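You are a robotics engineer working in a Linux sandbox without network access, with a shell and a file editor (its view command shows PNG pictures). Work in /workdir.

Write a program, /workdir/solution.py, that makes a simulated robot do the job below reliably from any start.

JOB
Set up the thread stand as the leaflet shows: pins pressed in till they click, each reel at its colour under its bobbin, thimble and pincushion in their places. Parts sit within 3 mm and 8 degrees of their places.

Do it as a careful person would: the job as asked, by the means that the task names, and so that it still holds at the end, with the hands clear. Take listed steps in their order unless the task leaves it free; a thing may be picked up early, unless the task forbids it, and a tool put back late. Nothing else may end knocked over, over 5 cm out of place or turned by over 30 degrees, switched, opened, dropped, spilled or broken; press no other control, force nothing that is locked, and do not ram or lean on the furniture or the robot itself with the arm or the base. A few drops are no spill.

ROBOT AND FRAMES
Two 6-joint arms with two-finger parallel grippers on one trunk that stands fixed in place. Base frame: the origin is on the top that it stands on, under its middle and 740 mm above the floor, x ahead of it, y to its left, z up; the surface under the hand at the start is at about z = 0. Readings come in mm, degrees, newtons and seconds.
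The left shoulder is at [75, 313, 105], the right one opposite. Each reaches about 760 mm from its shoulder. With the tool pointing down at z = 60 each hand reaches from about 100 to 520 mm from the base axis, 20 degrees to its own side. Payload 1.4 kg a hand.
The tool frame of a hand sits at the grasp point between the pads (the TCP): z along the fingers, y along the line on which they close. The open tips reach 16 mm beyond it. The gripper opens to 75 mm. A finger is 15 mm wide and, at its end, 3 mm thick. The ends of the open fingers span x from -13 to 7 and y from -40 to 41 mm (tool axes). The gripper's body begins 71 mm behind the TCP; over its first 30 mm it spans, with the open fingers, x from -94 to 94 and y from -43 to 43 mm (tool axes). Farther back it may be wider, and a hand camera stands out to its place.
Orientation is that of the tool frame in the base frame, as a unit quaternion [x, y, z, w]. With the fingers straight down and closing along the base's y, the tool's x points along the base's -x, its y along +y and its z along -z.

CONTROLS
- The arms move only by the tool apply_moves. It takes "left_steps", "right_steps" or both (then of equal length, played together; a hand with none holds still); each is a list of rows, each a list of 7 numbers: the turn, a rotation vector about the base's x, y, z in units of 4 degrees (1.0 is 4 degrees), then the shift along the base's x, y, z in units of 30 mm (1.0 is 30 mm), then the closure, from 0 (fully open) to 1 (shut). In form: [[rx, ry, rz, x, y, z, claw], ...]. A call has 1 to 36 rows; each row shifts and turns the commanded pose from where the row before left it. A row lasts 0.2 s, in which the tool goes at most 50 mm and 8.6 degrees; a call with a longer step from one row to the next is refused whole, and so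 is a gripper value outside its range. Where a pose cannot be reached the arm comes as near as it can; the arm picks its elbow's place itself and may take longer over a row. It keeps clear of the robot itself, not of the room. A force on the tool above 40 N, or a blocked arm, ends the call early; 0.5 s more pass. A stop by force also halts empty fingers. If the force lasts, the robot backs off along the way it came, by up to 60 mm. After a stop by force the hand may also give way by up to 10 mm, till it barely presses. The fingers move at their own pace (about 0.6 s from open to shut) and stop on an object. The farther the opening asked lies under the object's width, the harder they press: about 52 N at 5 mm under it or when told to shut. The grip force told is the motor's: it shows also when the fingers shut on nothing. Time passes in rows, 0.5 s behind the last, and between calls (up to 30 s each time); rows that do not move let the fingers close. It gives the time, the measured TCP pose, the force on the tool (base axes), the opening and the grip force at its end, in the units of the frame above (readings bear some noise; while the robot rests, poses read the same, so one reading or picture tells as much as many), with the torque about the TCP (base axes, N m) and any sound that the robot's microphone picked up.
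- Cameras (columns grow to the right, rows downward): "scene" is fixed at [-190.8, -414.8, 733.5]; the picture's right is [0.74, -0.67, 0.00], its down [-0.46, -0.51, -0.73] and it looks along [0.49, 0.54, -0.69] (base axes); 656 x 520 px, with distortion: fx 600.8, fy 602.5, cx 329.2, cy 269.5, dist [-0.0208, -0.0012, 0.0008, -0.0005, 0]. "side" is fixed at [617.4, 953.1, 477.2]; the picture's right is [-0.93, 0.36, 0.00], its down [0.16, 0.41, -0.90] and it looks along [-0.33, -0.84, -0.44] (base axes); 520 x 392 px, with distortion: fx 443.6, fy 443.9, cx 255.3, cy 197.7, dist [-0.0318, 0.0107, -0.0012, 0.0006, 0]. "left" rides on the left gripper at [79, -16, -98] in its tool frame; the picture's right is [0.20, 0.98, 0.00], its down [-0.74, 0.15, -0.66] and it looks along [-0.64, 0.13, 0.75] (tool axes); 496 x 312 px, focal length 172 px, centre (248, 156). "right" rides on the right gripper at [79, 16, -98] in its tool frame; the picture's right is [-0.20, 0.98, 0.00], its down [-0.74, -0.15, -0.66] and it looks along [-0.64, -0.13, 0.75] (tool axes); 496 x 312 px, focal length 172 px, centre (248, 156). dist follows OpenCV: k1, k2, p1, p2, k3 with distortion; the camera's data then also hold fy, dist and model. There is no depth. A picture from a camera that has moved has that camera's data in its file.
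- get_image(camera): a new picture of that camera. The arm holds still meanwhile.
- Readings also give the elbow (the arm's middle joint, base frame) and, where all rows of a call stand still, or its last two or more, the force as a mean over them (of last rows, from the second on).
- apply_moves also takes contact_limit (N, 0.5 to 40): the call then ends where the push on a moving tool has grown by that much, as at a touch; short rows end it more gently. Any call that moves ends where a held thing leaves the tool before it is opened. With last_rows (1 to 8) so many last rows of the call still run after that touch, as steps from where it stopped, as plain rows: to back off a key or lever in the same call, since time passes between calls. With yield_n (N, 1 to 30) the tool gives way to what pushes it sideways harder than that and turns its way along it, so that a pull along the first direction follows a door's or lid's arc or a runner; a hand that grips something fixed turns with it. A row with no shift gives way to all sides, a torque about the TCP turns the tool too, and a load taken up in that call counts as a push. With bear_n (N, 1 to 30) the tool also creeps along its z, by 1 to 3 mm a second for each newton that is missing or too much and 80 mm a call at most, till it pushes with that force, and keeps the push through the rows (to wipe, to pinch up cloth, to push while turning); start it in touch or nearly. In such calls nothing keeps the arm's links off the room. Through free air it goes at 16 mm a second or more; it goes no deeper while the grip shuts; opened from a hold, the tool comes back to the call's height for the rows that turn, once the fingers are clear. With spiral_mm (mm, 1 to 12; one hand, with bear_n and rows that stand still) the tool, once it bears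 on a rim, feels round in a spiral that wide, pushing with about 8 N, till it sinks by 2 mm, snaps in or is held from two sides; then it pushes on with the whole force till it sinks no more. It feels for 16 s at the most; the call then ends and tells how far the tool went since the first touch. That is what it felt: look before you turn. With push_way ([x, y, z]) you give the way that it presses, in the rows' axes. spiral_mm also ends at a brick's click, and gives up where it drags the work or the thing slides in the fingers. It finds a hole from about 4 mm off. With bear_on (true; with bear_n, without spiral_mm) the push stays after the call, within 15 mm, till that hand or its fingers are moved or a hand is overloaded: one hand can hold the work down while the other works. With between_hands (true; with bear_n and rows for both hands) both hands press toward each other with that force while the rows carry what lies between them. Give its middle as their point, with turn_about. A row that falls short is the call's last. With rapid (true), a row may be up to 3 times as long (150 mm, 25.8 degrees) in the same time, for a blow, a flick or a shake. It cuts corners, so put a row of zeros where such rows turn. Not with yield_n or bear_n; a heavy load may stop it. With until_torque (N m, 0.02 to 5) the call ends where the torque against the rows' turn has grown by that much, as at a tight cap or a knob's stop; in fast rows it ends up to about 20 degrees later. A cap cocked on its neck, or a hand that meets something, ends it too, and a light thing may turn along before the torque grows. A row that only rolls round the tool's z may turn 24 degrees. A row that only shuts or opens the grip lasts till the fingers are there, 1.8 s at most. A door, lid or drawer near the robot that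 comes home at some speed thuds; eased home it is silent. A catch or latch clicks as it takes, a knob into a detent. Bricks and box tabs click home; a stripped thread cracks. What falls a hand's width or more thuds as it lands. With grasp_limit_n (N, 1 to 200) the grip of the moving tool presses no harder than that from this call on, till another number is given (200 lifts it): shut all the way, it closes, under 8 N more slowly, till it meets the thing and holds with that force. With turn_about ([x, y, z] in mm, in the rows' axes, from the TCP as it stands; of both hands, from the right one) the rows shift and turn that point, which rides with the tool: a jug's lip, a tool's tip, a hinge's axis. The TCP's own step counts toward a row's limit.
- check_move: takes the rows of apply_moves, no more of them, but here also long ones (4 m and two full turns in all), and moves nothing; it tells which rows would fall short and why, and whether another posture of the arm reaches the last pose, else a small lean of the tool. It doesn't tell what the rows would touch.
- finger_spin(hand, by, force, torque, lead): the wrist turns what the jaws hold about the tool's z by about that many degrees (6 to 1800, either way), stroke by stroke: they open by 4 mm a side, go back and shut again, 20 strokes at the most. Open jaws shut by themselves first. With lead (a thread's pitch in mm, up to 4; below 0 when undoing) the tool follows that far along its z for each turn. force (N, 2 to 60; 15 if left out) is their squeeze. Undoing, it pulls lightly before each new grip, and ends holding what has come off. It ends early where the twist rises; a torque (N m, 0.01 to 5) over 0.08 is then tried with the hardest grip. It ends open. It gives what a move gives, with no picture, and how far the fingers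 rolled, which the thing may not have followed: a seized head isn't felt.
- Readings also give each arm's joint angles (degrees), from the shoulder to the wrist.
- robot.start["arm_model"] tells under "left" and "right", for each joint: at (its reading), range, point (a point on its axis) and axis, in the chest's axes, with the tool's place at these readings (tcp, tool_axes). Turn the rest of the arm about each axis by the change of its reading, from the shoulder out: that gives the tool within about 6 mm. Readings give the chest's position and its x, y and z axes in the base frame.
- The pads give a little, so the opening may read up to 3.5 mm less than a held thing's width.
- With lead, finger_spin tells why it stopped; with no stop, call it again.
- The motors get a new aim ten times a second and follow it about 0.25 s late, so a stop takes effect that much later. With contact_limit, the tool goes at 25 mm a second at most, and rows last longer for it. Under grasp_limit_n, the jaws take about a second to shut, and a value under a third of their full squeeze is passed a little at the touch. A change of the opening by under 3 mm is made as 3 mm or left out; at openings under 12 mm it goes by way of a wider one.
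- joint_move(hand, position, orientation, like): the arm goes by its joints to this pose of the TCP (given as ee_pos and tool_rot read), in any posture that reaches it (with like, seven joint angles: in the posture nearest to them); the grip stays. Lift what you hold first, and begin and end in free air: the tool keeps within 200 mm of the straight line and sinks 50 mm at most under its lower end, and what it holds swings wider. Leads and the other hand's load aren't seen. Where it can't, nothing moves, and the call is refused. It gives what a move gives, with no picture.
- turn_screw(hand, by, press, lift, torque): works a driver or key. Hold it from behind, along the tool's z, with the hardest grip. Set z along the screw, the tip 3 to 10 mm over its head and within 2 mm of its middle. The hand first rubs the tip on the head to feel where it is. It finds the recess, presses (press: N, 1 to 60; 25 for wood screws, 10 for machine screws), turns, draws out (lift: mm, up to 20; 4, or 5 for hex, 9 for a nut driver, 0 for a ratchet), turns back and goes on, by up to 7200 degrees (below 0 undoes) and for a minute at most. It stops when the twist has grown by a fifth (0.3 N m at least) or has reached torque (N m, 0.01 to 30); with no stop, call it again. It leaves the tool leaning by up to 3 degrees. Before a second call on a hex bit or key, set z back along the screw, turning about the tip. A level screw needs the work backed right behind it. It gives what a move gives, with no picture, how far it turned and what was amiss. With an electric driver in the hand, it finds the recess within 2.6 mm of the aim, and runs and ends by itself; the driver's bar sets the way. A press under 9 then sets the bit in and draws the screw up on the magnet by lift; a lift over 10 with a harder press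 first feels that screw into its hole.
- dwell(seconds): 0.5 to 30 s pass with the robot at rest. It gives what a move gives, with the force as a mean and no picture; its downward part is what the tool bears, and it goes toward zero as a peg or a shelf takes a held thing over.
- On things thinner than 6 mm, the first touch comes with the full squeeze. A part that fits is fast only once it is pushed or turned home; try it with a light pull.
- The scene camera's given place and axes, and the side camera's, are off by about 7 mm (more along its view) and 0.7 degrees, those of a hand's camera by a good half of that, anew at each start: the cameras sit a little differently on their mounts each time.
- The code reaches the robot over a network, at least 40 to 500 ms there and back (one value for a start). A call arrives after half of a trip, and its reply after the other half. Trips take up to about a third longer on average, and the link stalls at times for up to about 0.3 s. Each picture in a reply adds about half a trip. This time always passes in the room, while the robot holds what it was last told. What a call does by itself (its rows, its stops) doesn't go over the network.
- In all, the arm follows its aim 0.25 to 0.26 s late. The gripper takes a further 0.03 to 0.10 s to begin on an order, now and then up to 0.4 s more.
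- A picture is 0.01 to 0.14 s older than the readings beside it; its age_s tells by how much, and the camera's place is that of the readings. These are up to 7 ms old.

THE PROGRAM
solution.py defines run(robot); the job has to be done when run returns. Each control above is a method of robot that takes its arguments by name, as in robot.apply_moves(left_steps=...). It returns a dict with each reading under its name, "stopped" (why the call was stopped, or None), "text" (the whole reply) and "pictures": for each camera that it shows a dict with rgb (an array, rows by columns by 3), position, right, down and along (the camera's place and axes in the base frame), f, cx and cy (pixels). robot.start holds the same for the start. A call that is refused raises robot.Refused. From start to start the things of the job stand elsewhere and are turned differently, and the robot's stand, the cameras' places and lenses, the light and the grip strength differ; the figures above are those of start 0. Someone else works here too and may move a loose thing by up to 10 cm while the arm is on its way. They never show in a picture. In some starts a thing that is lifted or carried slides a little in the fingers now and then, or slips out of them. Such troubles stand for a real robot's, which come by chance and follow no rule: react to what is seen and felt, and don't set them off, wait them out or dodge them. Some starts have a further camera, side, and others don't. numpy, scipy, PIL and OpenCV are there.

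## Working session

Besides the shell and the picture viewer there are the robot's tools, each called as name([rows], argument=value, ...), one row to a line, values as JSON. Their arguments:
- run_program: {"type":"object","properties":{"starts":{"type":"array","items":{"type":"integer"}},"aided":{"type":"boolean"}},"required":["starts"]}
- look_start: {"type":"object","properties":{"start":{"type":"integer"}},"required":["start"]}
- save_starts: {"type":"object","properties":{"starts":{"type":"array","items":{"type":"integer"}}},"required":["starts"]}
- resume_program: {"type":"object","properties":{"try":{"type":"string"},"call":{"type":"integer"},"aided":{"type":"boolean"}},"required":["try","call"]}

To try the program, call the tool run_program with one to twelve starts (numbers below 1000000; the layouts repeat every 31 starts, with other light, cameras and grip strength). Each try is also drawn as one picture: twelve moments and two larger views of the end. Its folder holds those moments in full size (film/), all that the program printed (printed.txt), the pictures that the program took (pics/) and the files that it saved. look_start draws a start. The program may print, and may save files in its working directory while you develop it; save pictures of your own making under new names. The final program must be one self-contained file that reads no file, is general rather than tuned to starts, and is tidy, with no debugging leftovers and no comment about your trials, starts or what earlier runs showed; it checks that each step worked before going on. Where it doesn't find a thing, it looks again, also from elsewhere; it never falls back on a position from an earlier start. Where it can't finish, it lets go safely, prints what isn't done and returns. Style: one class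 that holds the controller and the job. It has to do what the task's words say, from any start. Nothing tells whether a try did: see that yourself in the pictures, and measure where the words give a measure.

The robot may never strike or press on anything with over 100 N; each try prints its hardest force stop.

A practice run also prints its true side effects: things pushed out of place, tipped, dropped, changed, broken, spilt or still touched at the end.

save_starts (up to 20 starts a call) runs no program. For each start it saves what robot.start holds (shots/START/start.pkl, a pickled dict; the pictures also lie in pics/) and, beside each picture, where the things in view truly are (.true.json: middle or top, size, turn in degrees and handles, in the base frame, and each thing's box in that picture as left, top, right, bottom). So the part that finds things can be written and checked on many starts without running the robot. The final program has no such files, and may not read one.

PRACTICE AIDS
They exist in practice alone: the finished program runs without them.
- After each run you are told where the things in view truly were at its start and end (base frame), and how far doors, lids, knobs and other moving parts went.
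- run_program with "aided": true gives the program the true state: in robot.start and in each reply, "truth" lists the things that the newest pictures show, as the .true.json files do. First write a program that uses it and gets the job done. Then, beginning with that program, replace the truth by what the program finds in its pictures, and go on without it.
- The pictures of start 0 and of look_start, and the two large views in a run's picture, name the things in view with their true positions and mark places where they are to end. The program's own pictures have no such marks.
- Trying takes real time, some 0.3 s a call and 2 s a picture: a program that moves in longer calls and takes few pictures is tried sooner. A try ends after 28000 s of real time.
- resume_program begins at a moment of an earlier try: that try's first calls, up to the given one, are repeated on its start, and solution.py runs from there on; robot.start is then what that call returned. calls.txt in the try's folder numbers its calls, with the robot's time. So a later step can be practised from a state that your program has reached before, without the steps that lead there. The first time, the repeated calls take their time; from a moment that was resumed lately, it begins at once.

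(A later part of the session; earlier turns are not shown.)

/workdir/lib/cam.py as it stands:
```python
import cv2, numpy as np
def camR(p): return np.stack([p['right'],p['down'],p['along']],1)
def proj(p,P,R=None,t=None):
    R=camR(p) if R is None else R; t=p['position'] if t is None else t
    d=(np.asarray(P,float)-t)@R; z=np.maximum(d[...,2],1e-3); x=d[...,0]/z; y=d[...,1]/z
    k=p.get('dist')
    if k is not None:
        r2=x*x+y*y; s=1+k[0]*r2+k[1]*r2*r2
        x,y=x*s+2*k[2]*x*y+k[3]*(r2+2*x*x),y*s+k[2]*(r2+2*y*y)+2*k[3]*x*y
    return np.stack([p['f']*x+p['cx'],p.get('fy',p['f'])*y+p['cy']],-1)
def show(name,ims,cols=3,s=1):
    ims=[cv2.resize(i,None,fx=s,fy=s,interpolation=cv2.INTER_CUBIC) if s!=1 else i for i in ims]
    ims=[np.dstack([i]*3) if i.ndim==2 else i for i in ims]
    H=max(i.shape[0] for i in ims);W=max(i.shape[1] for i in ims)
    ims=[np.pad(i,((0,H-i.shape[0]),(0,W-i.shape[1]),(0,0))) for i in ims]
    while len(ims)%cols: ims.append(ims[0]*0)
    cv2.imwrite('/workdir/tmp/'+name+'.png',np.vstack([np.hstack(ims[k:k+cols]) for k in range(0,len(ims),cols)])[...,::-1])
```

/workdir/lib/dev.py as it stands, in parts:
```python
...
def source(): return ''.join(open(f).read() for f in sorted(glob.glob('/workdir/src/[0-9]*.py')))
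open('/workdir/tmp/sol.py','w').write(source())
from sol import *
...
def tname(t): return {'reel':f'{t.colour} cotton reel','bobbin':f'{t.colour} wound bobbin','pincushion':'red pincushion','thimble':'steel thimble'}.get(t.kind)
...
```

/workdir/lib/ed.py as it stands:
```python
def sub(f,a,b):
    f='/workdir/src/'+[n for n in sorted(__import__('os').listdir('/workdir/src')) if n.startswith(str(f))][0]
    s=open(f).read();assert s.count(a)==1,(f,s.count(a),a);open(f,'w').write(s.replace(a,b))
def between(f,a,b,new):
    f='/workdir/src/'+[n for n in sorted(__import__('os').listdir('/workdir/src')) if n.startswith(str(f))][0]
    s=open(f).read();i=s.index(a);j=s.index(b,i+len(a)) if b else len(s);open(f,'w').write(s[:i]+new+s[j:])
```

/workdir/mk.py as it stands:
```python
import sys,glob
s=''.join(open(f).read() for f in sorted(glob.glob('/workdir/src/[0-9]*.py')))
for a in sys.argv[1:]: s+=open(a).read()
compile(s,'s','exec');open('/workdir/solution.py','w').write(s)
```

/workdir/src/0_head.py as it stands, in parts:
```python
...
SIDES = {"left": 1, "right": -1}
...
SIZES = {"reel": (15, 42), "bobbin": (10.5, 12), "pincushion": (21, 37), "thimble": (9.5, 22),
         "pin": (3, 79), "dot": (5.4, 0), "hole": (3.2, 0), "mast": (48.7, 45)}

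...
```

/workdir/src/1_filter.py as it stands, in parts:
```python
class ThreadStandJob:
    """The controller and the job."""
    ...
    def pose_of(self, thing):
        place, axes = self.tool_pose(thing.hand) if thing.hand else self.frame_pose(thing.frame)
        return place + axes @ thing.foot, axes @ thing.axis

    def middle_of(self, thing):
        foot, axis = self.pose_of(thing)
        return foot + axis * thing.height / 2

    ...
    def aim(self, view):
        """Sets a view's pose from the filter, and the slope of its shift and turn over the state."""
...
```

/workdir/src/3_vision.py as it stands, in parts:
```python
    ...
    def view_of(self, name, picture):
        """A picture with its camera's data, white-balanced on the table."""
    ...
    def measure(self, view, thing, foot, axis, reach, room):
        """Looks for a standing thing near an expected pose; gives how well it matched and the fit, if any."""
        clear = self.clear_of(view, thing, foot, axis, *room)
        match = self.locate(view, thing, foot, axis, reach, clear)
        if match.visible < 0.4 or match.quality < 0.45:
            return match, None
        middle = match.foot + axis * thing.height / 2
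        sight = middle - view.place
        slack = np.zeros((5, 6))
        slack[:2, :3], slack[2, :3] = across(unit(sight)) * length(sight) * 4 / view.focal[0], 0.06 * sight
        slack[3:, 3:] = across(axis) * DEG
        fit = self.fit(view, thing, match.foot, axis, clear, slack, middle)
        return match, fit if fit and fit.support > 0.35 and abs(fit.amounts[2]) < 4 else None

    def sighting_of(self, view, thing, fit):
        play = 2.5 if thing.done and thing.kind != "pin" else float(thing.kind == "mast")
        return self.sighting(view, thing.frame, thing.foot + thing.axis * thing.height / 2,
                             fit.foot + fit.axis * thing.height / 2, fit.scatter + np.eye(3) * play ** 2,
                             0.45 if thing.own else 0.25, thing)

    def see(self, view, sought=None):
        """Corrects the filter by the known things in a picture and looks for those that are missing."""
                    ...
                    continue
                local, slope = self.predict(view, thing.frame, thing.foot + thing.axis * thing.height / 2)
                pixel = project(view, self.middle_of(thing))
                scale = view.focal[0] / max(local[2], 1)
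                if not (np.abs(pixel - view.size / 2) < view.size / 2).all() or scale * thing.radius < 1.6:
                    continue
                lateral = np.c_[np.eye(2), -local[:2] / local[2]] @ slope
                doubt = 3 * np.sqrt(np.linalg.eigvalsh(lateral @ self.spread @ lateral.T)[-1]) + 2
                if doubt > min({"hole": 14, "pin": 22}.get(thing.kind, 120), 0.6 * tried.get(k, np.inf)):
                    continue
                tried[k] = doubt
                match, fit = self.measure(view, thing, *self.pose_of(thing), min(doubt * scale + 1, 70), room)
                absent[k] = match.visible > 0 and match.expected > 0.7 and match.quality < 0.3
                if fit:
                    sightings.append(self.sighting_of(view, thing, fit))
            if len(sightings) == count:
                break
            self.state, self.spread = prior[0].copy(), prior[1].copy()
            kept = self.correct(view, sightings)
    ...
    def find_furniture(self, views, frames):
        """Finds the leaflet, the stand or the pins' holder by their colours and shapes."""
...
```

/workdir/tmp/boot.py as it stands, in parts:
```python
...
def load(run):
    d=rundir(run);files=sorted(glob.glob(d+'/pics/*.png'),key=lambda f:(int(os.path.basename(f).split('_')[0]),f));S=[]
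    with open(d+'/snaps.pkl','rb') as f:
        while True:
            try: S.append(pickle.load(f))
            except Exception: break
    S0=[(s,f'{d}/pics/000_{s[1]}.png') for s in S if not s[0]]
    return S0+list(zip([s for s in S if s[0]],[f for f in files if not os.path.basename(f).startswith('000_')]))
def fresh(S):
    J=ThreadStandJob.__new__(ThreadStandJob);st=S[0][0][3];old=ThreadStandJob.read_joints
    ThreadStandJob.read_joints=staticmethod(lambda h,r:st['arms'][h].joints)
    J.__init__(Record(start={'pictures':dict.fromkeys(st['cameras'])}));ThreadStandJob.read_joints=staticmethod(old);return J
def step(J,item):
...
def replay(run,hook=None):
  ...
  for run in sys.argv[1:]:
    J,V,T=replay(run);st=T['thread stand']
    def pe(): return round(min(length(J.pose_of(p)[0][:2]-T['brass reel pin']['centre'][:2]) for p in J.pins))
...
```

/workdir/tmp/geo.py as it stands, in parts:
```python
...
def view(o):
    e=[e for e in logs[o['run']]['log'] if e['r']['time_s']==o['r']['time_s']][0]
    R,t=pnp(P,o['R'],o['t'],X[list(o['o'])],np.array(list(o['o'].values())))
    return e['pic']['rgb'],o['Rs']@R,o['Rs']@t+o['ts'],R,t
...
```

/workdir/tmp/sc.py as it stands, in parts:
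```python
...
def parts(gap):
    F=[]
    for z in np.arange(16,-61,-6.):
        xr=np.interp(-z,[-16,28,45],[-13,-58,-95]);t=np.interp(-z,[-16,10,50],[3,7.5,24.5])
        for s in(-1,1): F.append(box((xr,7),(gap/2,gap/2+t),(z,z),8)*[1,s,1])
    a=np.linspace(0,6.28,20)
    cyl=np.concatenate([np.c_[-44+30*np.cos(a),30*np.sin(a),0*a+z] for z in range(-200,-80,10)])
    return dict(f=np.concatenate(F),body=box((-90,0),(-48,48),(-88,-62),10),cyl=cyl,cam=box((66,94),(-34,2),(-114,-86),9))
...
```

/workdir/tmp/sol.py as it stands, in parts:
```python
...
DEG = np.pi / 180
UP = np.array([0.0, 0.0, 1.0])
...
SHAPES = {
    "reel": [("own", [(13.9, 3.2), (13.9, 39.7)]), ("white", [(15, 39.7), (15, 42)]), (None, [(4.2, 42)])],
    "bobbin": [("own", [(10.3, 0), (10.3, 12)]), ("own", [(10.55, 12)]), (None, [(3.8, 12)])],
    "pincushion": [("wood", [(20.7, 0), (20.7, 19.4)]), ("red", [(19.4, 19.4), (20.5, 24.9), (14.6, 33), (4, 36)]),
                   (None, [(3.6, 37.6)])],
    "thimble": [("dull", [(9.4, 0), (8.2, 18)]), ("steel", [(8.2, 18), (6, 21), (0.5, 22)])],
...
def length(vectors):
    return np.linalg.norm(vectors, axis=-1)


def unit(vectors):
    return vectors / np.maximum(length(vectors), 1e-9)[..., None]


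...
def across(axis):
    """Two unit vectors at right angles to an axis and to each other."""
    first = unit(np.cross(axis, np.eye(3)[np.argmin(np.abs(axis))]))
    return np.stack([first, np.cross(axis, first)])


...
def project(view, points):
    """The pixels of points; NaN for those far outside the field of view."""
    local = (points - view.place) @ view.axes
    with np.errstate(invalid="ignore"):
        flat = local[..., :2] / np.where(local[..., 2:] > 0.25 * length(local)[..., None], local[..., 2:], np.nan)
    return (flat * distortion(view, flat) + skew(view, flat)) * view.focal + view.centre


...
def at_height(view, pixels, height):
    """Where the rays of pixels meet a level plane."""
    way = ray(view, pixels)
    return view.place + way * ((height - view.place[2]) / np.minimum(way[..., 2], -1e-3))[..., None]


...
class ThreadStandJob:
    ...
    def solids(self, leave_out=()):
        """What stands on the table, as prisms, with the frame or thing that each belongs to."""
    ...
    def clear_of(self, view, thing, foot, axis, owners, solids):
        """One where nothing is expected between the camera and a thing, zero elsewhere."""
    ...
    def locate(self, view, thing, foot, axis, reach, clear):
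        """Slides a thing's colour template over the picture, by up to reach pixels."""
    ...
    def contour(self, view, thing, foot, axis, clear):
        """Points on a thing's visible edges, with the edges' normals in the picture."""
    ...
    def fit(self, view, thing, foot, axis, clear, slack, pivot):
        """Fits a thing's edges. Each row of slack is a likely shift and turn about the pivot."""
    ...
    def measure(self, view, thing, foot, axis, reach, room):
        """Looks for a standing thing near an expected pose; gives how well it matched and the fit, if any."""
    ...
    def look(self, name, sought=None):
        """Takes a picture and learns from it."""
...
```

```bash
cd /workdir && cat > tmp/b7.py <<'E'
import sys;sys.path[:0]=['/workdir/lib','/workdir/tmp']
from boot import *
import sol
data=[d for f in glob.glob('tmp/mast_*.pkl') for d in pickle.load(open(f,'rb'))]
J=fresh(load('015_3'));t=J.things[-1];ims=[]
for shape in ([(48.7,0),(48.7,45)],[(47.5,0),(48.7,20),(48.7,45)],[(48,0),(48,45)]):
  sol.SHAPES['mast']=[('odd',shape)];E=[]
  for run,v,clear in data:
    v.arms=(1-clear).astype(np.uint8);v.fingers={}
    m,f=J.measure(v,t,np.zeros(3),UP,8,J.solids())
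    if f:
        r=at_height(v,project(v,f.foot+UP*22),22);E.append(r[:2])
        if not len(ims)>=12:
            print(run,v.name,v.place.round(),'q %.2f vis %.2f'%(m.quality,m.visible),f.foot.round(1),'%.2f'%f.support,r[:2].round(1),np.sqrt(np.diag(f.scatter)).round(1))
            c=J.clear_of(v,t,np.zeros(3),UP,*J.solids());P,_=J.contour(v,t,f.foot,f.axis,c);o=project(v,np.zeros(3)+UP*20).astype(int)-60
            im=cv2.warpAffine(np.clip(v.image,0,255).astype(np.uint8),np.c_[np.eye(2)*3,-o*3+1],(360,360),flags=cv2.INTER_CUBIC)
            for p in (project(v,P)-o)*3+1: cv2.circle(im,tuple(map(int,p.round())),1,(255,0,0),-1)
            ims.append(im)
  print(shape,len(E),np.mean(E,0),np.std(E,0))
ims+=[np.zeros_like(ims[0])]*(-len(ims)%4)
cv2.imwrite('tmp/a.png',np.vstack([np.hstack(ims[i:i+4]) for i in range(0,len(ims),4)])[...,::-1])
E
python tmp/b7.py
```

```text
015_3 left [ 75. 191. 268.] q 0.50 vis 0.41 [1.5 5.4 9.8] 0.96 [-1.5 -2.3] [0.3 0.5 1.1]
015_31 left [250. 409. 254.] q 0.52 vis 0.54 [ 3.1 10.8  6.3] 0.97 [-3.9 -0.3] [1.2 1.7 1.4]
015_31 right [  86. -199.  272.] q 0.53 vis 0.42 [-0.6 -4.8  9.8] 0.83 [-4.1  3.1] [0.4 0.6 1.2]
015_48 left [ 91. 203. 270.] q 0.45 vis 0.42 [-0.   4.5  6.6] 0.86 [-2.5 -1. ] [0.4 0.6 1.1]
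015_48 right [  73. -187.  266.] q 0.70 vis 0.40 [ 2.  -3.   7.7] 0.96 [-0.3  3. ] [0.3 0.5 1. ]
015_51 left [259. 411. 255.] q 0.57 vis 0.55 [4.4 9.5 5.4] 0.90 [-1.6  0. ] [1.4 2.1 1.6]
015_51 right [  77. -194.  270.] q 0.90 vis 0.41 [ 1.3 -3.7  6. ] 0.83 [-0.6  1. ] [0.3 0.5 1. ]
015_4 left [ 60. 183. 265.] q 0.52 vis 0.40 [0.9 3.3 9.8] 1.00 [-1.6 -4.2] [0.3 0.5 1. ]
015_4 right [  76. -197.  270.] q 0.81 vis 0.40 [-0.4 -3.6  9.2] 0.97 [-3.3  3.9] [0.3 0.5 1. ]
015_44 right [  91. -195.  268.] q 0.77 vis 0.42 [-0.4 -4.8  7.8] 0.87 [-3.4  1.5] [0.4 0.6 1.2]
015_40 left [ 66. 186. 262.] q 0.62 vis 0.40 [-0.6  4.1  9.6] 0.86 [-3.4 -3.5] [0.3 0.5 1.1]
015_40 left [241. 410. 235.] q 0.53 vis 0.57 [ 3.6 11.8  7.5] 0.90 [-5.1 -2.8] [1.2 1.8 1.4]
[(48.7, 0), (48.7, 45)] 13 [-2.69 -0.06] [1.38 2.5 ]
[(47.5, 0), (48.7, 20), (48.7, 45)] 13 [-1.97  0.53] [1.21 1.15]
[(48, 0), (48, 45)] 13 [-2.91  0.35] [1.44 2.44]
```

View /workdir/tmp/a.png

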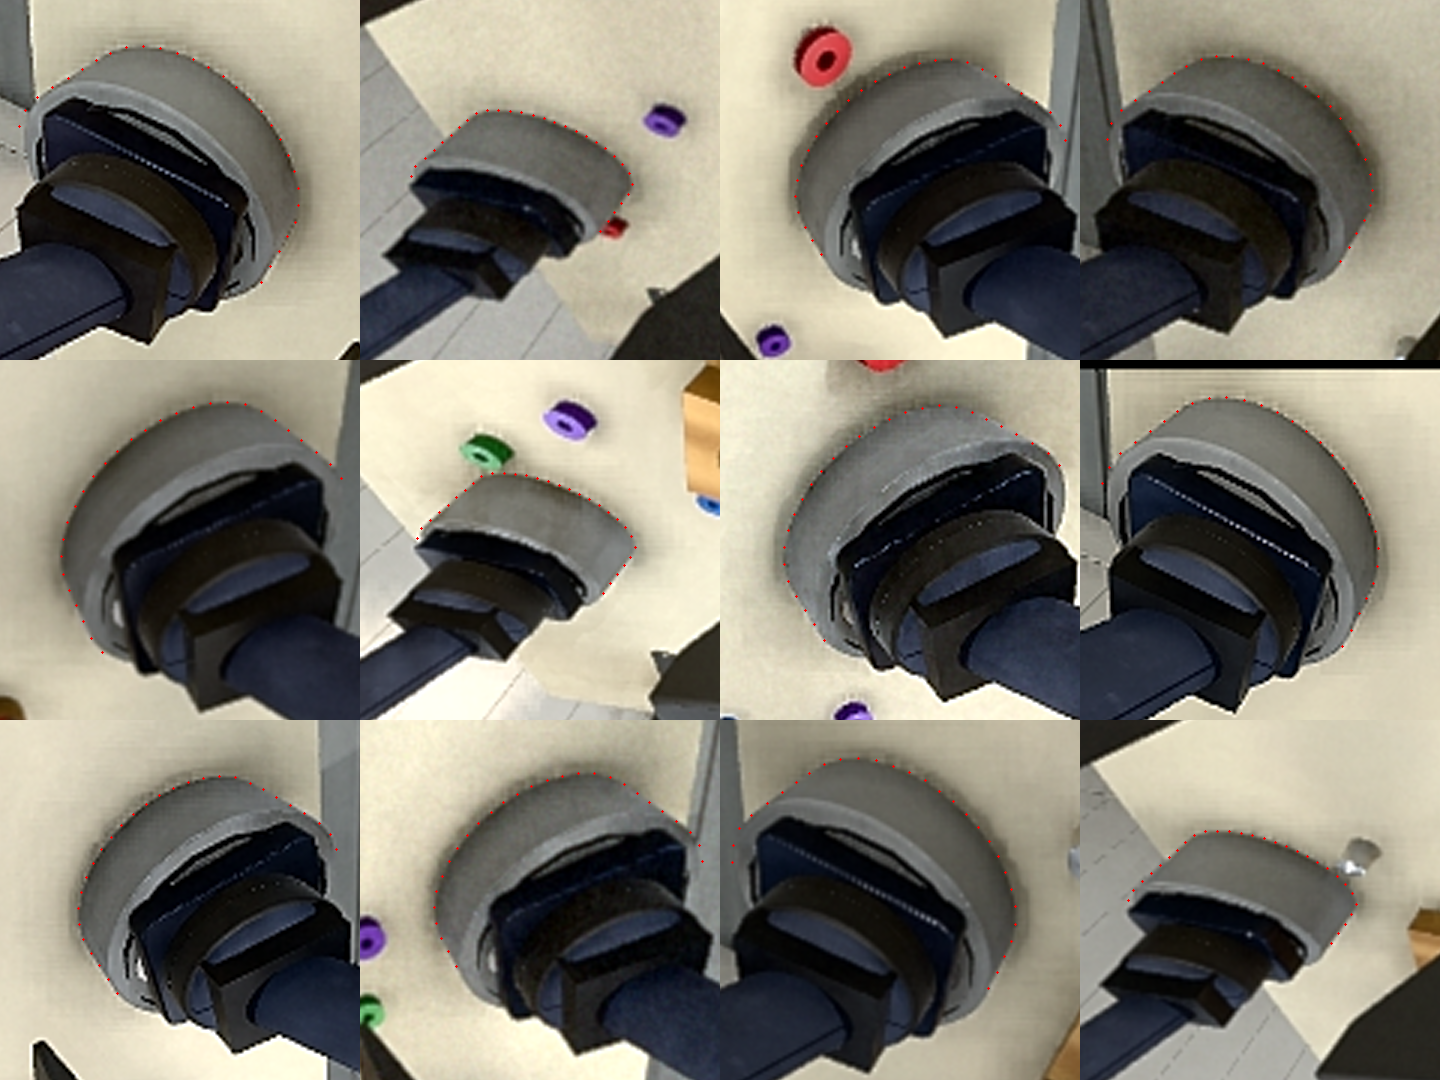

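```bash
cd /workdir && cat > tmp/b7.py <<'E'
import sys;sys.path[:0]=['/workdir/lib','/workdir/tmp']
from boot import *
import sol
data=[d for f in glob.glob('tmp/mast_*.pkl') for d in pickle.load(open(f,'rb'))]
J=fresh(load('015_3'));t=J.things[-1]
for r in (48.7,49.5,50.2):
 for z in (2,4,6):
  sol.SHAPES['mast']=[('odd',[(r,z),(r,43)])];E=[]
  for run,v,clear in data:
    v.arms=(1-clear).astype(np.uint8);v.fingers={}
    c=J.clear_of(v,t,np.zeros(3),UP,*J.solids());m=J.locate(v,t,np.zeros(3),UP,8,c)
    if m.visible<.25: continue
    sight=m.foot+UP*22-v.place;slack=np.zeros((5,6));slack[:2,:3],slack[2,:3]=across(unit(sight))*length(sight)*4/v.focal[0],0.06*sight;slack[3:,3:]=across(UP)*DEG
    f=J.fit(v,t,m.foot,UP,c,slack,m.foot+UP*22)
    if f and f.support>.5:
        p=at_height(v,project(v,f.foot+UP*22),22);E.append([p[0],p[1]*np.sign(v.place[1]),f.foot[2],m.visible,m.quality])
  print(r,z,len(E),np.median(E,0),np.std(E,0))
print(np.array(E))
E
python tmp/b7.py
```

```text
48.7 2 28 [-2.59 -1.71  6.9   0.4   0.54] [2.26 3.5  3.35 0.1  0.23]
48.7 4 29 [-0.85  0.32  5.47  0.41  0.55] [2.21 3.37 3.31 0.11 0.21]
48.7 6 29 [0.46 1.72 4.21 0.4  0.55] [2.79 4.69 3.37 0.11 0.22]
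49.5 2 29 [-2.68 -1.56  4.33  0.41  0.54] [2.78 4.3  3.04 0.11 0.22]
49.5 4 28 [-1.12  0.04  2.22  0.41  0.55] [2.41 3.97 3.71 0.11 0.23]
49.5 6 27 [0.51 1.71 0.36 0.41 0.55] [2.47 4.04 3.08 0.11 0.22]
50.2 2 29 [-2.55 -1.35  0.02  0.41  0.53] [2.31 3.64 3.58 0.1  0.23]
50.2 4 29 [-1.05  0.5  -0.82  0.41  0.54] [2.61 4.57 3.42 0.11 0.22]
50.2 6 28 [ 0.28  1.83 -2.93  0.41  0.54] [2.97 4.43 3.4  0.11 0.21]
[[ 0.29  1.76 -0.95  0.42  0.5 ]
 [-4.82 -4.85  1.49  0.51  0.31]
 [-1.08  0.7   3.27  0.26  0.11]
 [ 1.37  5.22 -3.62  0.59 -0.05]
 [-2.77 -1.25  0.35  0.39  0.72]
 [ 2.84 10.73 -6.53  0.57  0.5 ]
 [-1.68  1.89 -3.48  0.42  0.52]
 [-0.47  3.16 -4.67  0.44  0.44]
 [ 3.45  2.79 -4.53  0.26  0.56]
 [ 1.56  1.49 -4.29  0.41  0.67]
 [ 4.18 10.09 -7.14  0.61  0.42]
 [-2.61 -1.4   2.28  0.39  0.61]
 [ 1.76  0.76 -2.21  0.29  0.8 ]
 [ 5.79 11.75 -8.72  0.58  0.54]
 [ 0.76  3.15 -3.5   0.43  0.91]
 [-0.21  0.42 -2.44  0.4   0.52]
 [-1.47  0.48 -2.64  0.41  0.84]
 [ 3.77  2.7  -6.17  0.31  0.84]
 [-1.21 -0.11 -0.89  0.4   0.54]
 [ 1.18  1.76  1.61  0.32  0.51]
 [-8.52 -7.09  2.59  0.52  0.4 ]
 [-1.44  2.8  -3.13  0.43  0.78]
 [-1.4   1.24 -3.02  0.41  0.64]
 [ 0.28  2.21  5.36  0.28  0.79]
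 [ 2.69 10.14 -5.65  0.6   0.51]
 [-2.19  0.54 -1.63  0.4   0.84]
 [ 2.73  2.91 -2.84  0.27  0.5 ]
 [ 3.46 10.76 -6.57  0.62  0.65]]
```

```bash
cd /workdir && cat > tmp/e1.py <<'E'
from ed import *
sub(0,'[(48.7, 0), (48.7, 45)]','[(49.7, 4.5), (49.7, 43)]')
sub(0,'"mast": (48.7, 45)','"mast": (49.7, 45)')
sub(3,'float(thing.kind == "mast")','1.5 * (thing.kind == "mast")')
sub(3,'match.visible < 0.4 or','match.visible < 0.36 or')
E
PYTHONPATH=lib python tmp/e1.py
(python tmp/boot.py 015_31 015_36 015_40 015_44 > tmp/o1 2>&1 & python tmp/boot.py 015_48 015_51 015_3 015_4 > tmp/o2 2>&1; wait); cat tmp/o1 tmp/o2; python mk.py src/dev.py
```

```text
015_31 [11, 5] stand [ 1.7  1.1 -0.6] [5, 8, 5, 2, 3, 4] leaf [543.9  158.     0.09] pin 13 -> [547.81 146.     0.09] 4
     [('red bobbin', 1, 0, 1)] 3 [75, 0] [array([-1.,  2.,  5.]), array([8., 1., 6.])]
015_36 [9, 3] stand [-24.1  11.    1. ] [0, 0, 0, 0, 0, 0] leaf [464.57  20.    -0.86] pin 6 -> [458.57  14.    -0.94] 24
     [('red reel', 1, 0, 32), ('yellow reel', 0, 0, None), ('green reel', 0, 0, 31), ('blue reel', 0, 0, None), ('purple reel', 0, 0, None), ('pink reel', 0, 0, 26), ('red bobbin', 2, 0, 768), ('yellow bobbin', 0, 0, 671), ('green bobbin', 0, 0, 26), ('blue bobbin', 2, 0, 22), ('purple bobbin', 1, 0, 30), ('pink bobbin', 3, 0, 28), ('the pincushion', 0, 0, None), ('the thimble', 3, 0, 569)] 0 [75, -29] [array([ 6.,  9., 22.]), array([-36., -17.,  12.])]
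015_40 [7, 10] stand [ 1.3  1.5 -0.3] [3, 6, 2, 4, 3, 4] leaf [478.48 -38.    -0.14] pin 17 -> [460.57 -38.    -0.14] 1
     [] 3 [14, -75] [array([-12.,   3.,   4.]), array([-11.,  -0.,   6.])]
015_44 [10, 5] stand [ 2.5  0.3 -0. ] [4, 8, 2, 0, 2, 2] leaf [524.1  158.     0.02] pin 10 -> [526.1  158.    -0.05] 5
     [] 2 [75, 0] [array([15., -1.,  2.]), array([4., 1., 2.])]
015_48 [6, 11] stand [ 3.9 -2.4  0.3] [4, 5, 1, 4, 4, 3] leaf [ 514.1 -300.    -0.1] pin 8 -> [ 532.  -300.    -0.1] 10
     [('purple reel', 6, 0, 4), ('red bobbin', 3, 0, 8), ('yellow bobbin', 7, 0, 8), ('green bobbin', 2, 0, 5), ('blue bobbin', 2, 0, 6), ('purple bobbin', 3, 0, 5), ('pink bobbin', 5, 0, 6)] 1 [0, -75] [array([11., -1.,  0.]), array([-12.,  -1.,   4.])]
015_51 [11, 1] stand [2.5 2.7 0.1] [6, 5, 4, 3, 4, 3] leaf [490.29 272.    -0.02] pin 3 -> [492.38 268.    -0.02] 4
     [('red reel', 4, 0, 4), ('yellow reel', 6, 0, 5), ('green reel', 5, 0, 5), ('pink reel', 3, 0, 7), ('red bobbin', 1, 0, 0), ('the pincushion', 4, 0, 5), ('the thimble', 1, 1, 555)] 3 [75, 0] [array([8., 6., 3.]), array([ 1., -1.,  5.])]
015_3 [11, 6] stand [-0.6 -0.4  0.4] [4, 7, 3, 5, 4, 5] leaf [486.38 258.    -0.09] pin 7 -> [496.29 256.    -0.07] 4
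     [] 1 [75, 0] [array([-4., -0.,  2.]), array([-1., -7.,  4.])]
015_4 [9, 5] stand [1.2 0.2 0.3] [5, 5, 4, 2, 3, 5] leaf [514.19  52.    -0.12] pin 24 -> [504.19  56.    -0.05] 5
     [] 2 [75, 0] [array([-15.,   3.,   4.]), array([ 5., -5.,  4.])]
```

```bash
cd /workdir && cat > tmp/b3.py <<'E'
import sys;sys.path[:0]=['/workdir/lib','/workdir/tmp']
from boot import *
m0=ThreadStandJob.measure;c0=ThreadStandJob.correct
def m(s,view,thing,foot,axis,reach,room):
    a,b=m0(s,view,thing,foot,axis,reach,room)
    if thing.kind=='mast' and b: print(s.n,view.name,'dist %.0f reach %.0f q %.2f vis %.2f'%(length(view.place),reach,a.quality,a.visible),(a.foot-foot).round(),b.foot.round(),(round(float(b.support),2),b.amounts.round(1)))
    return a,b
ThreadStandJob.measure=m
for r in sys.argv[1:]: print(r);J,V,T=replay(r)
E
python tmp/b3.py 015_36 015_48 015_51 > tmp/o1 & python tmp/b3.py 015_3 015_31 015_40 > tmp/o2; wait; cat tmp/o1 tmp/o2
```

```text
015_36
17 scene dist 860 reach 24 q 0.77 vis 0.36 [ 7. -6. 10.] [ 1. -1. 19.] (0.55, array([ 0. , -0.2, -0.2,  0.3,  0.2]))
17 scene dist 860 reach 6 q 0.72 vis 0.39 [ 5. -4.  6.] [-1. -0. 21.] (0.61, array([ 0.7,  0.2, -0.3,  0.1,  0.2]))
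17 scene dist 873 reach 5 q 0.74 vis 0.46 [-1.  0. -1.] [-13.   7.  20.] (0.73, array([ 0.5,  0.1, -0.5,  0.6,  0.1]))
38 scene dist 872 reach 4 q 0.69 vis 0.46 [-1.  0. -1.] [-13.   7.  20.] (0.7, array([ 0.4,  0.2, -0.5,  0.6,  0.1]))
015_48
17 scene dist 1130 reach 22 q 0.64 vis 0.43 [5. 3. 5.] [ 7. -1.  1.] (0.39, array([ 0.7, -0.2,  0. ,  0.2,  0.1]))
36 right dist 346 reach 49 q 0.67 vis 0.63 [-10. -15. -22.] [-10. -16. -17.] (0.56, array([-0.3,  0. , -0.2,  1.3,  0.6]))
48 right dist 541 reach 7 q 0.47 vis 0.64 [-4. -3. -5.] [-0. -9. -3.] (0.95, array([-0. ,  0.1, -0.2,  0.5, -0. ]))
015_51
17 scene dist 950 reach 25 q 0.92 vis 0.40 [-2.  1.  0.] [-5. -8. 17.] (0.65, array([-0. ,  0.1, -0.4,  0.3,  0.1]))
17 scene dist 950 reach 6 q 0.90 vis 0.40 [-2.  1.  0.] [-5. -6. 11.] (0.56, array([ 0.2,  0.2, -0.2, -0.2,  0. ]))
17 scene dist 950 reach 5 q 0.85 vis 0.39 [-2.  2.  1.] [ -6. -10.  21.] (0.59, array([ 0.2,  0.1, -0.4,  0.6, -0.2]))
17 scene dist 947 reach 4 q 0.89 vis 0.40 [1. 1. 1.] [-1. -4.  4.] (0.57, array([ 0.4,  0.2, -0.1, -0.3, -0. ]))
20 left dist 342 reach 49 q 0.57 vis 0.38 [ 5. -4.  7.] [ 4. -2.  3.] (0.87, array([-0.5,  0. ,  0.1, -0.4,  0.2]))
32 left dist 552 reach 6 q 0.57 vis 0.59 [ 1.  2. -2.] [ -8.  -7. -15.] (0.8, array([ 0.2,  0.5,  0.5, -0.1, -0.3]))
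42 scene dist 948 reach 4 q 0.92 vis 0.40 [1. 1. 1.] [-2. -5.  5.] (0.52, array([ 0.5,  0.2, -0.1, -0.1,  0.1]))
45 right dist 342 reach 51 q 0.91 vis 0.44 [-3. -2. -3.] [-1. -5.  3.] (0.92, array([-0.2,  0. , -0.4,  0.3,  0.1]))
015_3
20 left dist 343 reach 49 q 0.56 vis 0.50 [-4.  6. -9.] [ 0. 12.  1.] (0.92, array([ 0.3, -0.2, -0.6, -0. , -0.2]))
015_31
17 scene dist 988 reach 12 q 0.73 vis 0.39 [-8. -3. -4.] [ -6. -10.  14.] (0.7, array([-0.2, -0.1, -0.3, -0. ,  0.2]))
18 side dist 1567 reach 3 q 0.87 vis 0.38 [-6.  1. -0.] [ 9. 28.  9.] (1.0, array([-0.3, -0.3, -0.3,  0.2, -0.1]))
21 left dist 340 reach 50 q 0.74 vis 0.45 [-3.  2. -4.] [-0.  8.  4.] (0.89, array([ 0.1, -0.1, -0.5,  0.3, -0.4]))
33 left dist 544 reach 6 q 0.53 vis 0.60 [-5.  1. -3.] [-2.  8. -4.] (0.94, array([ 0. ,  0.3, -0.2,  0.3, -0.5]))
43 scene dist 990 reach 5 q 0.69 vis 0.40 [ 1. -3. -2.] [ 1. -6.  2.] (0.69, array([ 0.2,  0.1, -0.1, -0.6,  0.2]))
44 side dist 1570 reach 3 q 0.86 vis 0.41 [-6.  1. -0.] [16. 40. 15.] (1.0, array([-0.3,  0.3, -0.5,  0.3, -0.1]))
46 right dist 348 reach 6 q 0.54 vis 0.43 [-1. -1. -1.] [-1. -2.  0.] (0.92, array([-0. ,  0.1, -0.1, -0.4,  0. ]))
015_40
18 scene dist 1268 reach 22 q 0.73 vis 0.60 [ 18.  -4. -12.] [ 20.  -6. -13.] (0.9, array([ 0.3, -0.1, -0. ,  0.3, -0.3]))
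18 scene dist 1276 reach 4 q 0.67 vis 0.50 [2. 1. 0.] [ 4. -5.  4.] (1.0, array([ 0.1,  0.2, -0.1,  0.4,  0.3]))
21 left dist 341 reach 49 q 0.67 vis 0.68 [ -2.  21. -23.] [ 3. 27. -9.] (0.75, array([ 0.4, -0.2, -0.8,  0.1, -1.3]))
33 left dist 534 reach 7 q 0.61 vis 0.59 [-1.  1. -2.] [ 1.  6. -1.] (0.93, array([ 0.1,  0.2, -0.2,  0.2,  0.6]))
35 scene dist 1276 reach 3 q 0.69 vis 0.50 [ 0. -0.  0.] [ 4. -6.  3.] (0.96, array([ 0.3, -0. , -0.1,  0.4,  0.3]))
39 right dist 337 reach 50 q 0.78 vis 0.63 [ -6. -17. -22.] [ -8. -14. -25.] (0.58, array([-0. , -0. ,  0.2,  0.2,  0.2]))
51 right dist 524 reach 6 q 0.66 vis 0.61 [-1. -1. -2.] [ 0. -3. -3.] (0.97, array([-0. ,  0.2, -0. ,  0.3,  0.4]))
```

```bash
cd /workdir && cat > tmp/e1.py <<'E'
from ed import *
sub(3,'''                if doubt > min({"hole": 14, "pin": 22}.get(thing.kind, 120), 0.6 * tried.get(k, np.inf)):
                    continue
''','''                limit = {"hole": 14, "pin": 22, "mast": 12 * (view.name in SIDES and local[2] < 400)}.get(thing.kind, 120)
                if doubt > min(limit, 0.6 * tried.get(k, np.inf)):
                    continue
''')
sub(3,'''        return match, fit if fit and fit.support > 0.35 and abs(fit.amounts[2]) < 4 else None''','''        sound = fit and fit.support > (0.8 if thing.kind == "mast" else 0.35) and abs(fit.amounts[2]) < 4
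        return match, fit if sound else None''')
E
PYTHONPATH=lib python tmp/e1.py
cat > tmp/b8.py <<'E'
import sys;sys.path[:0]=['/workdir/lib','/workdir/tmp']
from boot import *
ims=[]
for run in sys.argv[2:]:
    S=load(run);T={t['name']:t for s,_ in S for t in (s[4] or [])};J=fresh(S);V=[];begun=False;late=[]
    sf=ThreadStandJob.set_frame
    def watch(view):
        for t in view.seen:
            if tname(t) in T:
                e=length(J.pose_of(t)[0][:2]-T[tname(t)]['centre'][:2])
                if e>45:
                    p=project(view,J.middle_of(t));print('   ghost',run,view.name,t.name,J.pose_of(t)[0].round(),t.sightings)
                    im=cv2.warpAffine(np.clip(view.image,0,255).astype(np.uint8),np.c_[np.eye(2)*4,-(p-30)*4],(240,240),flags=cv2.INTER_CUBIC);cv2.putText(im,t.name,(2,12),0,.45,(255,0,0));ims.append(im)
    for item in S:
        name,pic,st=step(J,item)
        if not st['stand'].known:
            if name in SIDES: J.look(name)
            else: V.append(J.view_of(name,pic))
            continue
        if not begun: J.find_furniture(V,[J.stand,J.leaflet,J.holder]);begun=True
        if name in SIDES: V.append(J.look(name));watch(V[-1])
        else: V.append(J.view_of(name,pic))
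    def rep():
        st=T['thread stand'];e=J.state[J.stand.slot]-[*st['centre'][:2],st['yaw']*DEG];e[2]=(e[2]/DEG+180)%360-180
        print(run,'stand',e.round(1),[d.sightings for d in J.dots],J.things[-1].sightings,[(t.name,t.sightings,t.misses,int(length(J.pose_of(t)[0][:2]-T[tname(t)]['centre'][:2])) if t.frame.known and tname(t) in T else None) for t in J.parts[6:] if not t.frame.known or t.sightings<2 or tname(t) not in T or length(J.pose_of(t)[0][:2]-T[tname(t)]['centre'][:2])>5],flush=True)
    rep()
    for v in V[::-1]:
        if v.name not in SIDES: J.aim(v);J.see(v);watch(v)
    rep()
if ims:
    ims+=[np.zeros_like(ims[0])]*(-len(ims)%6)
    cv2.imwrite(sys.argv[1],np.vstack([np.hstack(ims[i:i+6]) for i in range(0,len(ims),6)])[...,::-1])
E
(python tmp/b8.py tmp/a.png 015_31 015_36 015_40 015_44 > tmp/o1 2>&1 & python tmp/b8.py tmp/b.png 015_48 015_51 015_3 015_4 > tmp/o2 2>&1; wait); cat tmp/o1 tmp/o2
```

```text
Traceback (most recent call last):
  File "/workdir/tmp/b8.py", line 2, in <module>
    from boot import *
  File "/workdir/tmp/boot.py", line 3, in <module>
    from dev import *
  File "/workdir/lib/dev.py", line 8, in <module>
    np.set_printoptions(precision=2,suppress=True,linewidth=170)
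    ^^
NameError: name 'np' is not defined
   ghost 015_48 left blue bobbin [263. -10.   0.] 1
015_48 stand [-0.1 -1.5 -0.2] [4, 5, 1, 4, 4, 3] 0 [('red bobbin', 3, 0, 5), ('blue bobbin', 1, 0, 2)]
015_48 stand [ 4.3  0.9 -0.1] [4, 5, 1, 4, 4, 3] 0 [('red reel', 8, 0, 6), ('yellow reel', 9, 0, 5), ('green reel', 6, 0, 5), ('purple reel', 7, 0, 5), ('pink reel', 5, 0, 5), ('blue bobbin', 1, 0, 3)]
   ghost 015_51 left the thimble [477. 390.   0.] 1
   ghost 015_51 left the thimble [483. 293.   0.] 1
   ghost 015_51 left red bobbin [281. 452.   0.] 1
   ghost 015_51 left green bobbin [426. 633.   0.] 1
   ghost 015_51 left the thimble [469. 404.   0.] 1
   ghost 015_51 left the thimble [479. 308.   0.] 1
   ghost 015_51 left the thimble [479. 308.   0.] 2
015_51 stand [2.5 1.2 0.5] [5, 4, 3, 3, 3, 2] 0 [('pink reel', 3, 0, 6), ('red bobbin', 1, 0, 609), ('green bobbin', 1, 0, 714), ('the thimble', 2, 1, 362)]
015_51 stand [0.9 0.2 0.2] [5, 4, 3, 3, 3, 2] 0 [('red bobbin', 1, 0, 609), ('green bobbin', 1, 0, 714), ('the thimble', 0, 0, 1)]
015_3 stand [-0.9  0.7  0.4] [4, 6, 2, 5, 3, 4] 0 []
015_3 stand [-0.4 -0.2  0.5] [4, 6, 2, 5, 3, 4] 0 []
   ghost 015_4 left the thimble [503. 116.   0.] 1
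   ghost 015_4 left green bobbin [435. 519.   0.] 1
015_4 stand [-0.8 -1.7  0.2] [5, 5, 4, 2, 3, 5] 0 []
015_4 stand [ 0.5 -3.7  0.6] [5, 5, 4, 2, 3, 5] 0 [('red bobbin', 5, 0, 5), ('green bobbin', 2, 0, 5), ('pink bobbin', 5, 0, 5)]
```

```bash
cd /workdir && sed -i "s|^open('/workdir/tmp/sol.py','w').write(source())|if not os.path.exists('/workdir/tmp/sol.py') or open('/workdir/tmp/sol.py').read()!=source(): open('/workdir/tmp/sol%d'%os.getpid(),'w').write(source());os.replace('/workdir/tmp/sol%d'%os.getpid(),'/workdir/tmp/sol.py')|" lib/dev.py; python tmp/b8.py tmp/a.png 015_31 015_36 015_40 015_44
```

```text
   ghost 015_31 left red bobbin [503. 474.   0.] 1
   ghost 015_31 left red bobbin [258. 516.   0.] 1
015_31 stand [ 2.9  1.9 -0.3] [4, 7, 4, 2, 3, 3] 0 [('pink reel', 5, 0, 5), ('red bobbin', 1, 0, 1)]
015_31 stand [-1.  -0.2 -0.6] [4, 7, 4, 2, 3, 3] 0 [('red bobbin', 1, 5, 4)]
   ghost 015_36 left yellow bobbin [613. 290.   0.] 1
   ghost 015_36 left green bobbin [738. 330.   0.] 1
   ghost 015_36 left green bobbin [739. 325.   0.] 2
   ghost 015_36 left yellow bobbin [615. 286.   0.] 2
   ghost 015_36 left blue bobbin [515. 218.   0.] 1
   ghost 015_36 left green bobbin [738. 325.   0.] 3
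   ghost 015_36 left yellow bobbin [617. 284.   0.] 3
015_36 stand [-0.5  2.2 -0.5] [2, 5, 3, 3, 3, 2] 0 [('red reel', 0, 0, None), ('red bobbin', 3, 0, 6), ('yellow bobbin', 3, 0, 689), ('green bobbin', 3, 0, 610)]
   ghost 015_36 side yellow bobbin [616. 283.   0.] 3
   ghost 015_36 side yellow bobbin [617. 282.   0.] 3
015_36 stand [ 0.  -0.9 -0.1] [2, 5, 3, 3, 3, 2] 0 [('red reel', 0, 0, 0), ('yellow bobbin', 3, 0, 688), ('green bobbin', 0, 0, 0), ('the thimble', 0, 0, 0)]
   ghost 015_40 left red bobbin [312.  97.   0.] 1
015_40 stand [-0.1  1.2 -0.4] [3, 6, 2, 4, 3, 4] 0 []
015_40 stand [ 0.9  1.4 -0.3] [3, 6, 2, 4, 3, 4] 0 []
   ghost 015_44 left pink bobbin [ 267. -117.    0.] 1
   ghost 015_44 left the thimble [524. 211.   0.] 1
   ghost 015_44 left the thimble [499. 234.   0.] 2
   ghost 015_44 left the thimble [495.  42.   0.] 1
   ghost 015_44 left the thimble [532. 370.   0.] 1
   ghost 015_44 left the thimble [532. 370.   0.] 2
015_44 stand [0.9 0.1 0. ] [4, 8, 2, 0, 2, 2] 0 [('green reel', 0, 0, None), ('pink reel', 0, 0, None), ('the pincushion', 1, 0, 1)]
015_44 stand [ 2.7 -1.5  0.1] [4, 8, 2, 0, 2, 2] 0 [('green reel', 0, 0, 2), ('pink reel', 0, 0, 2), ('the pincushion', 1, 0, 1)]
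```

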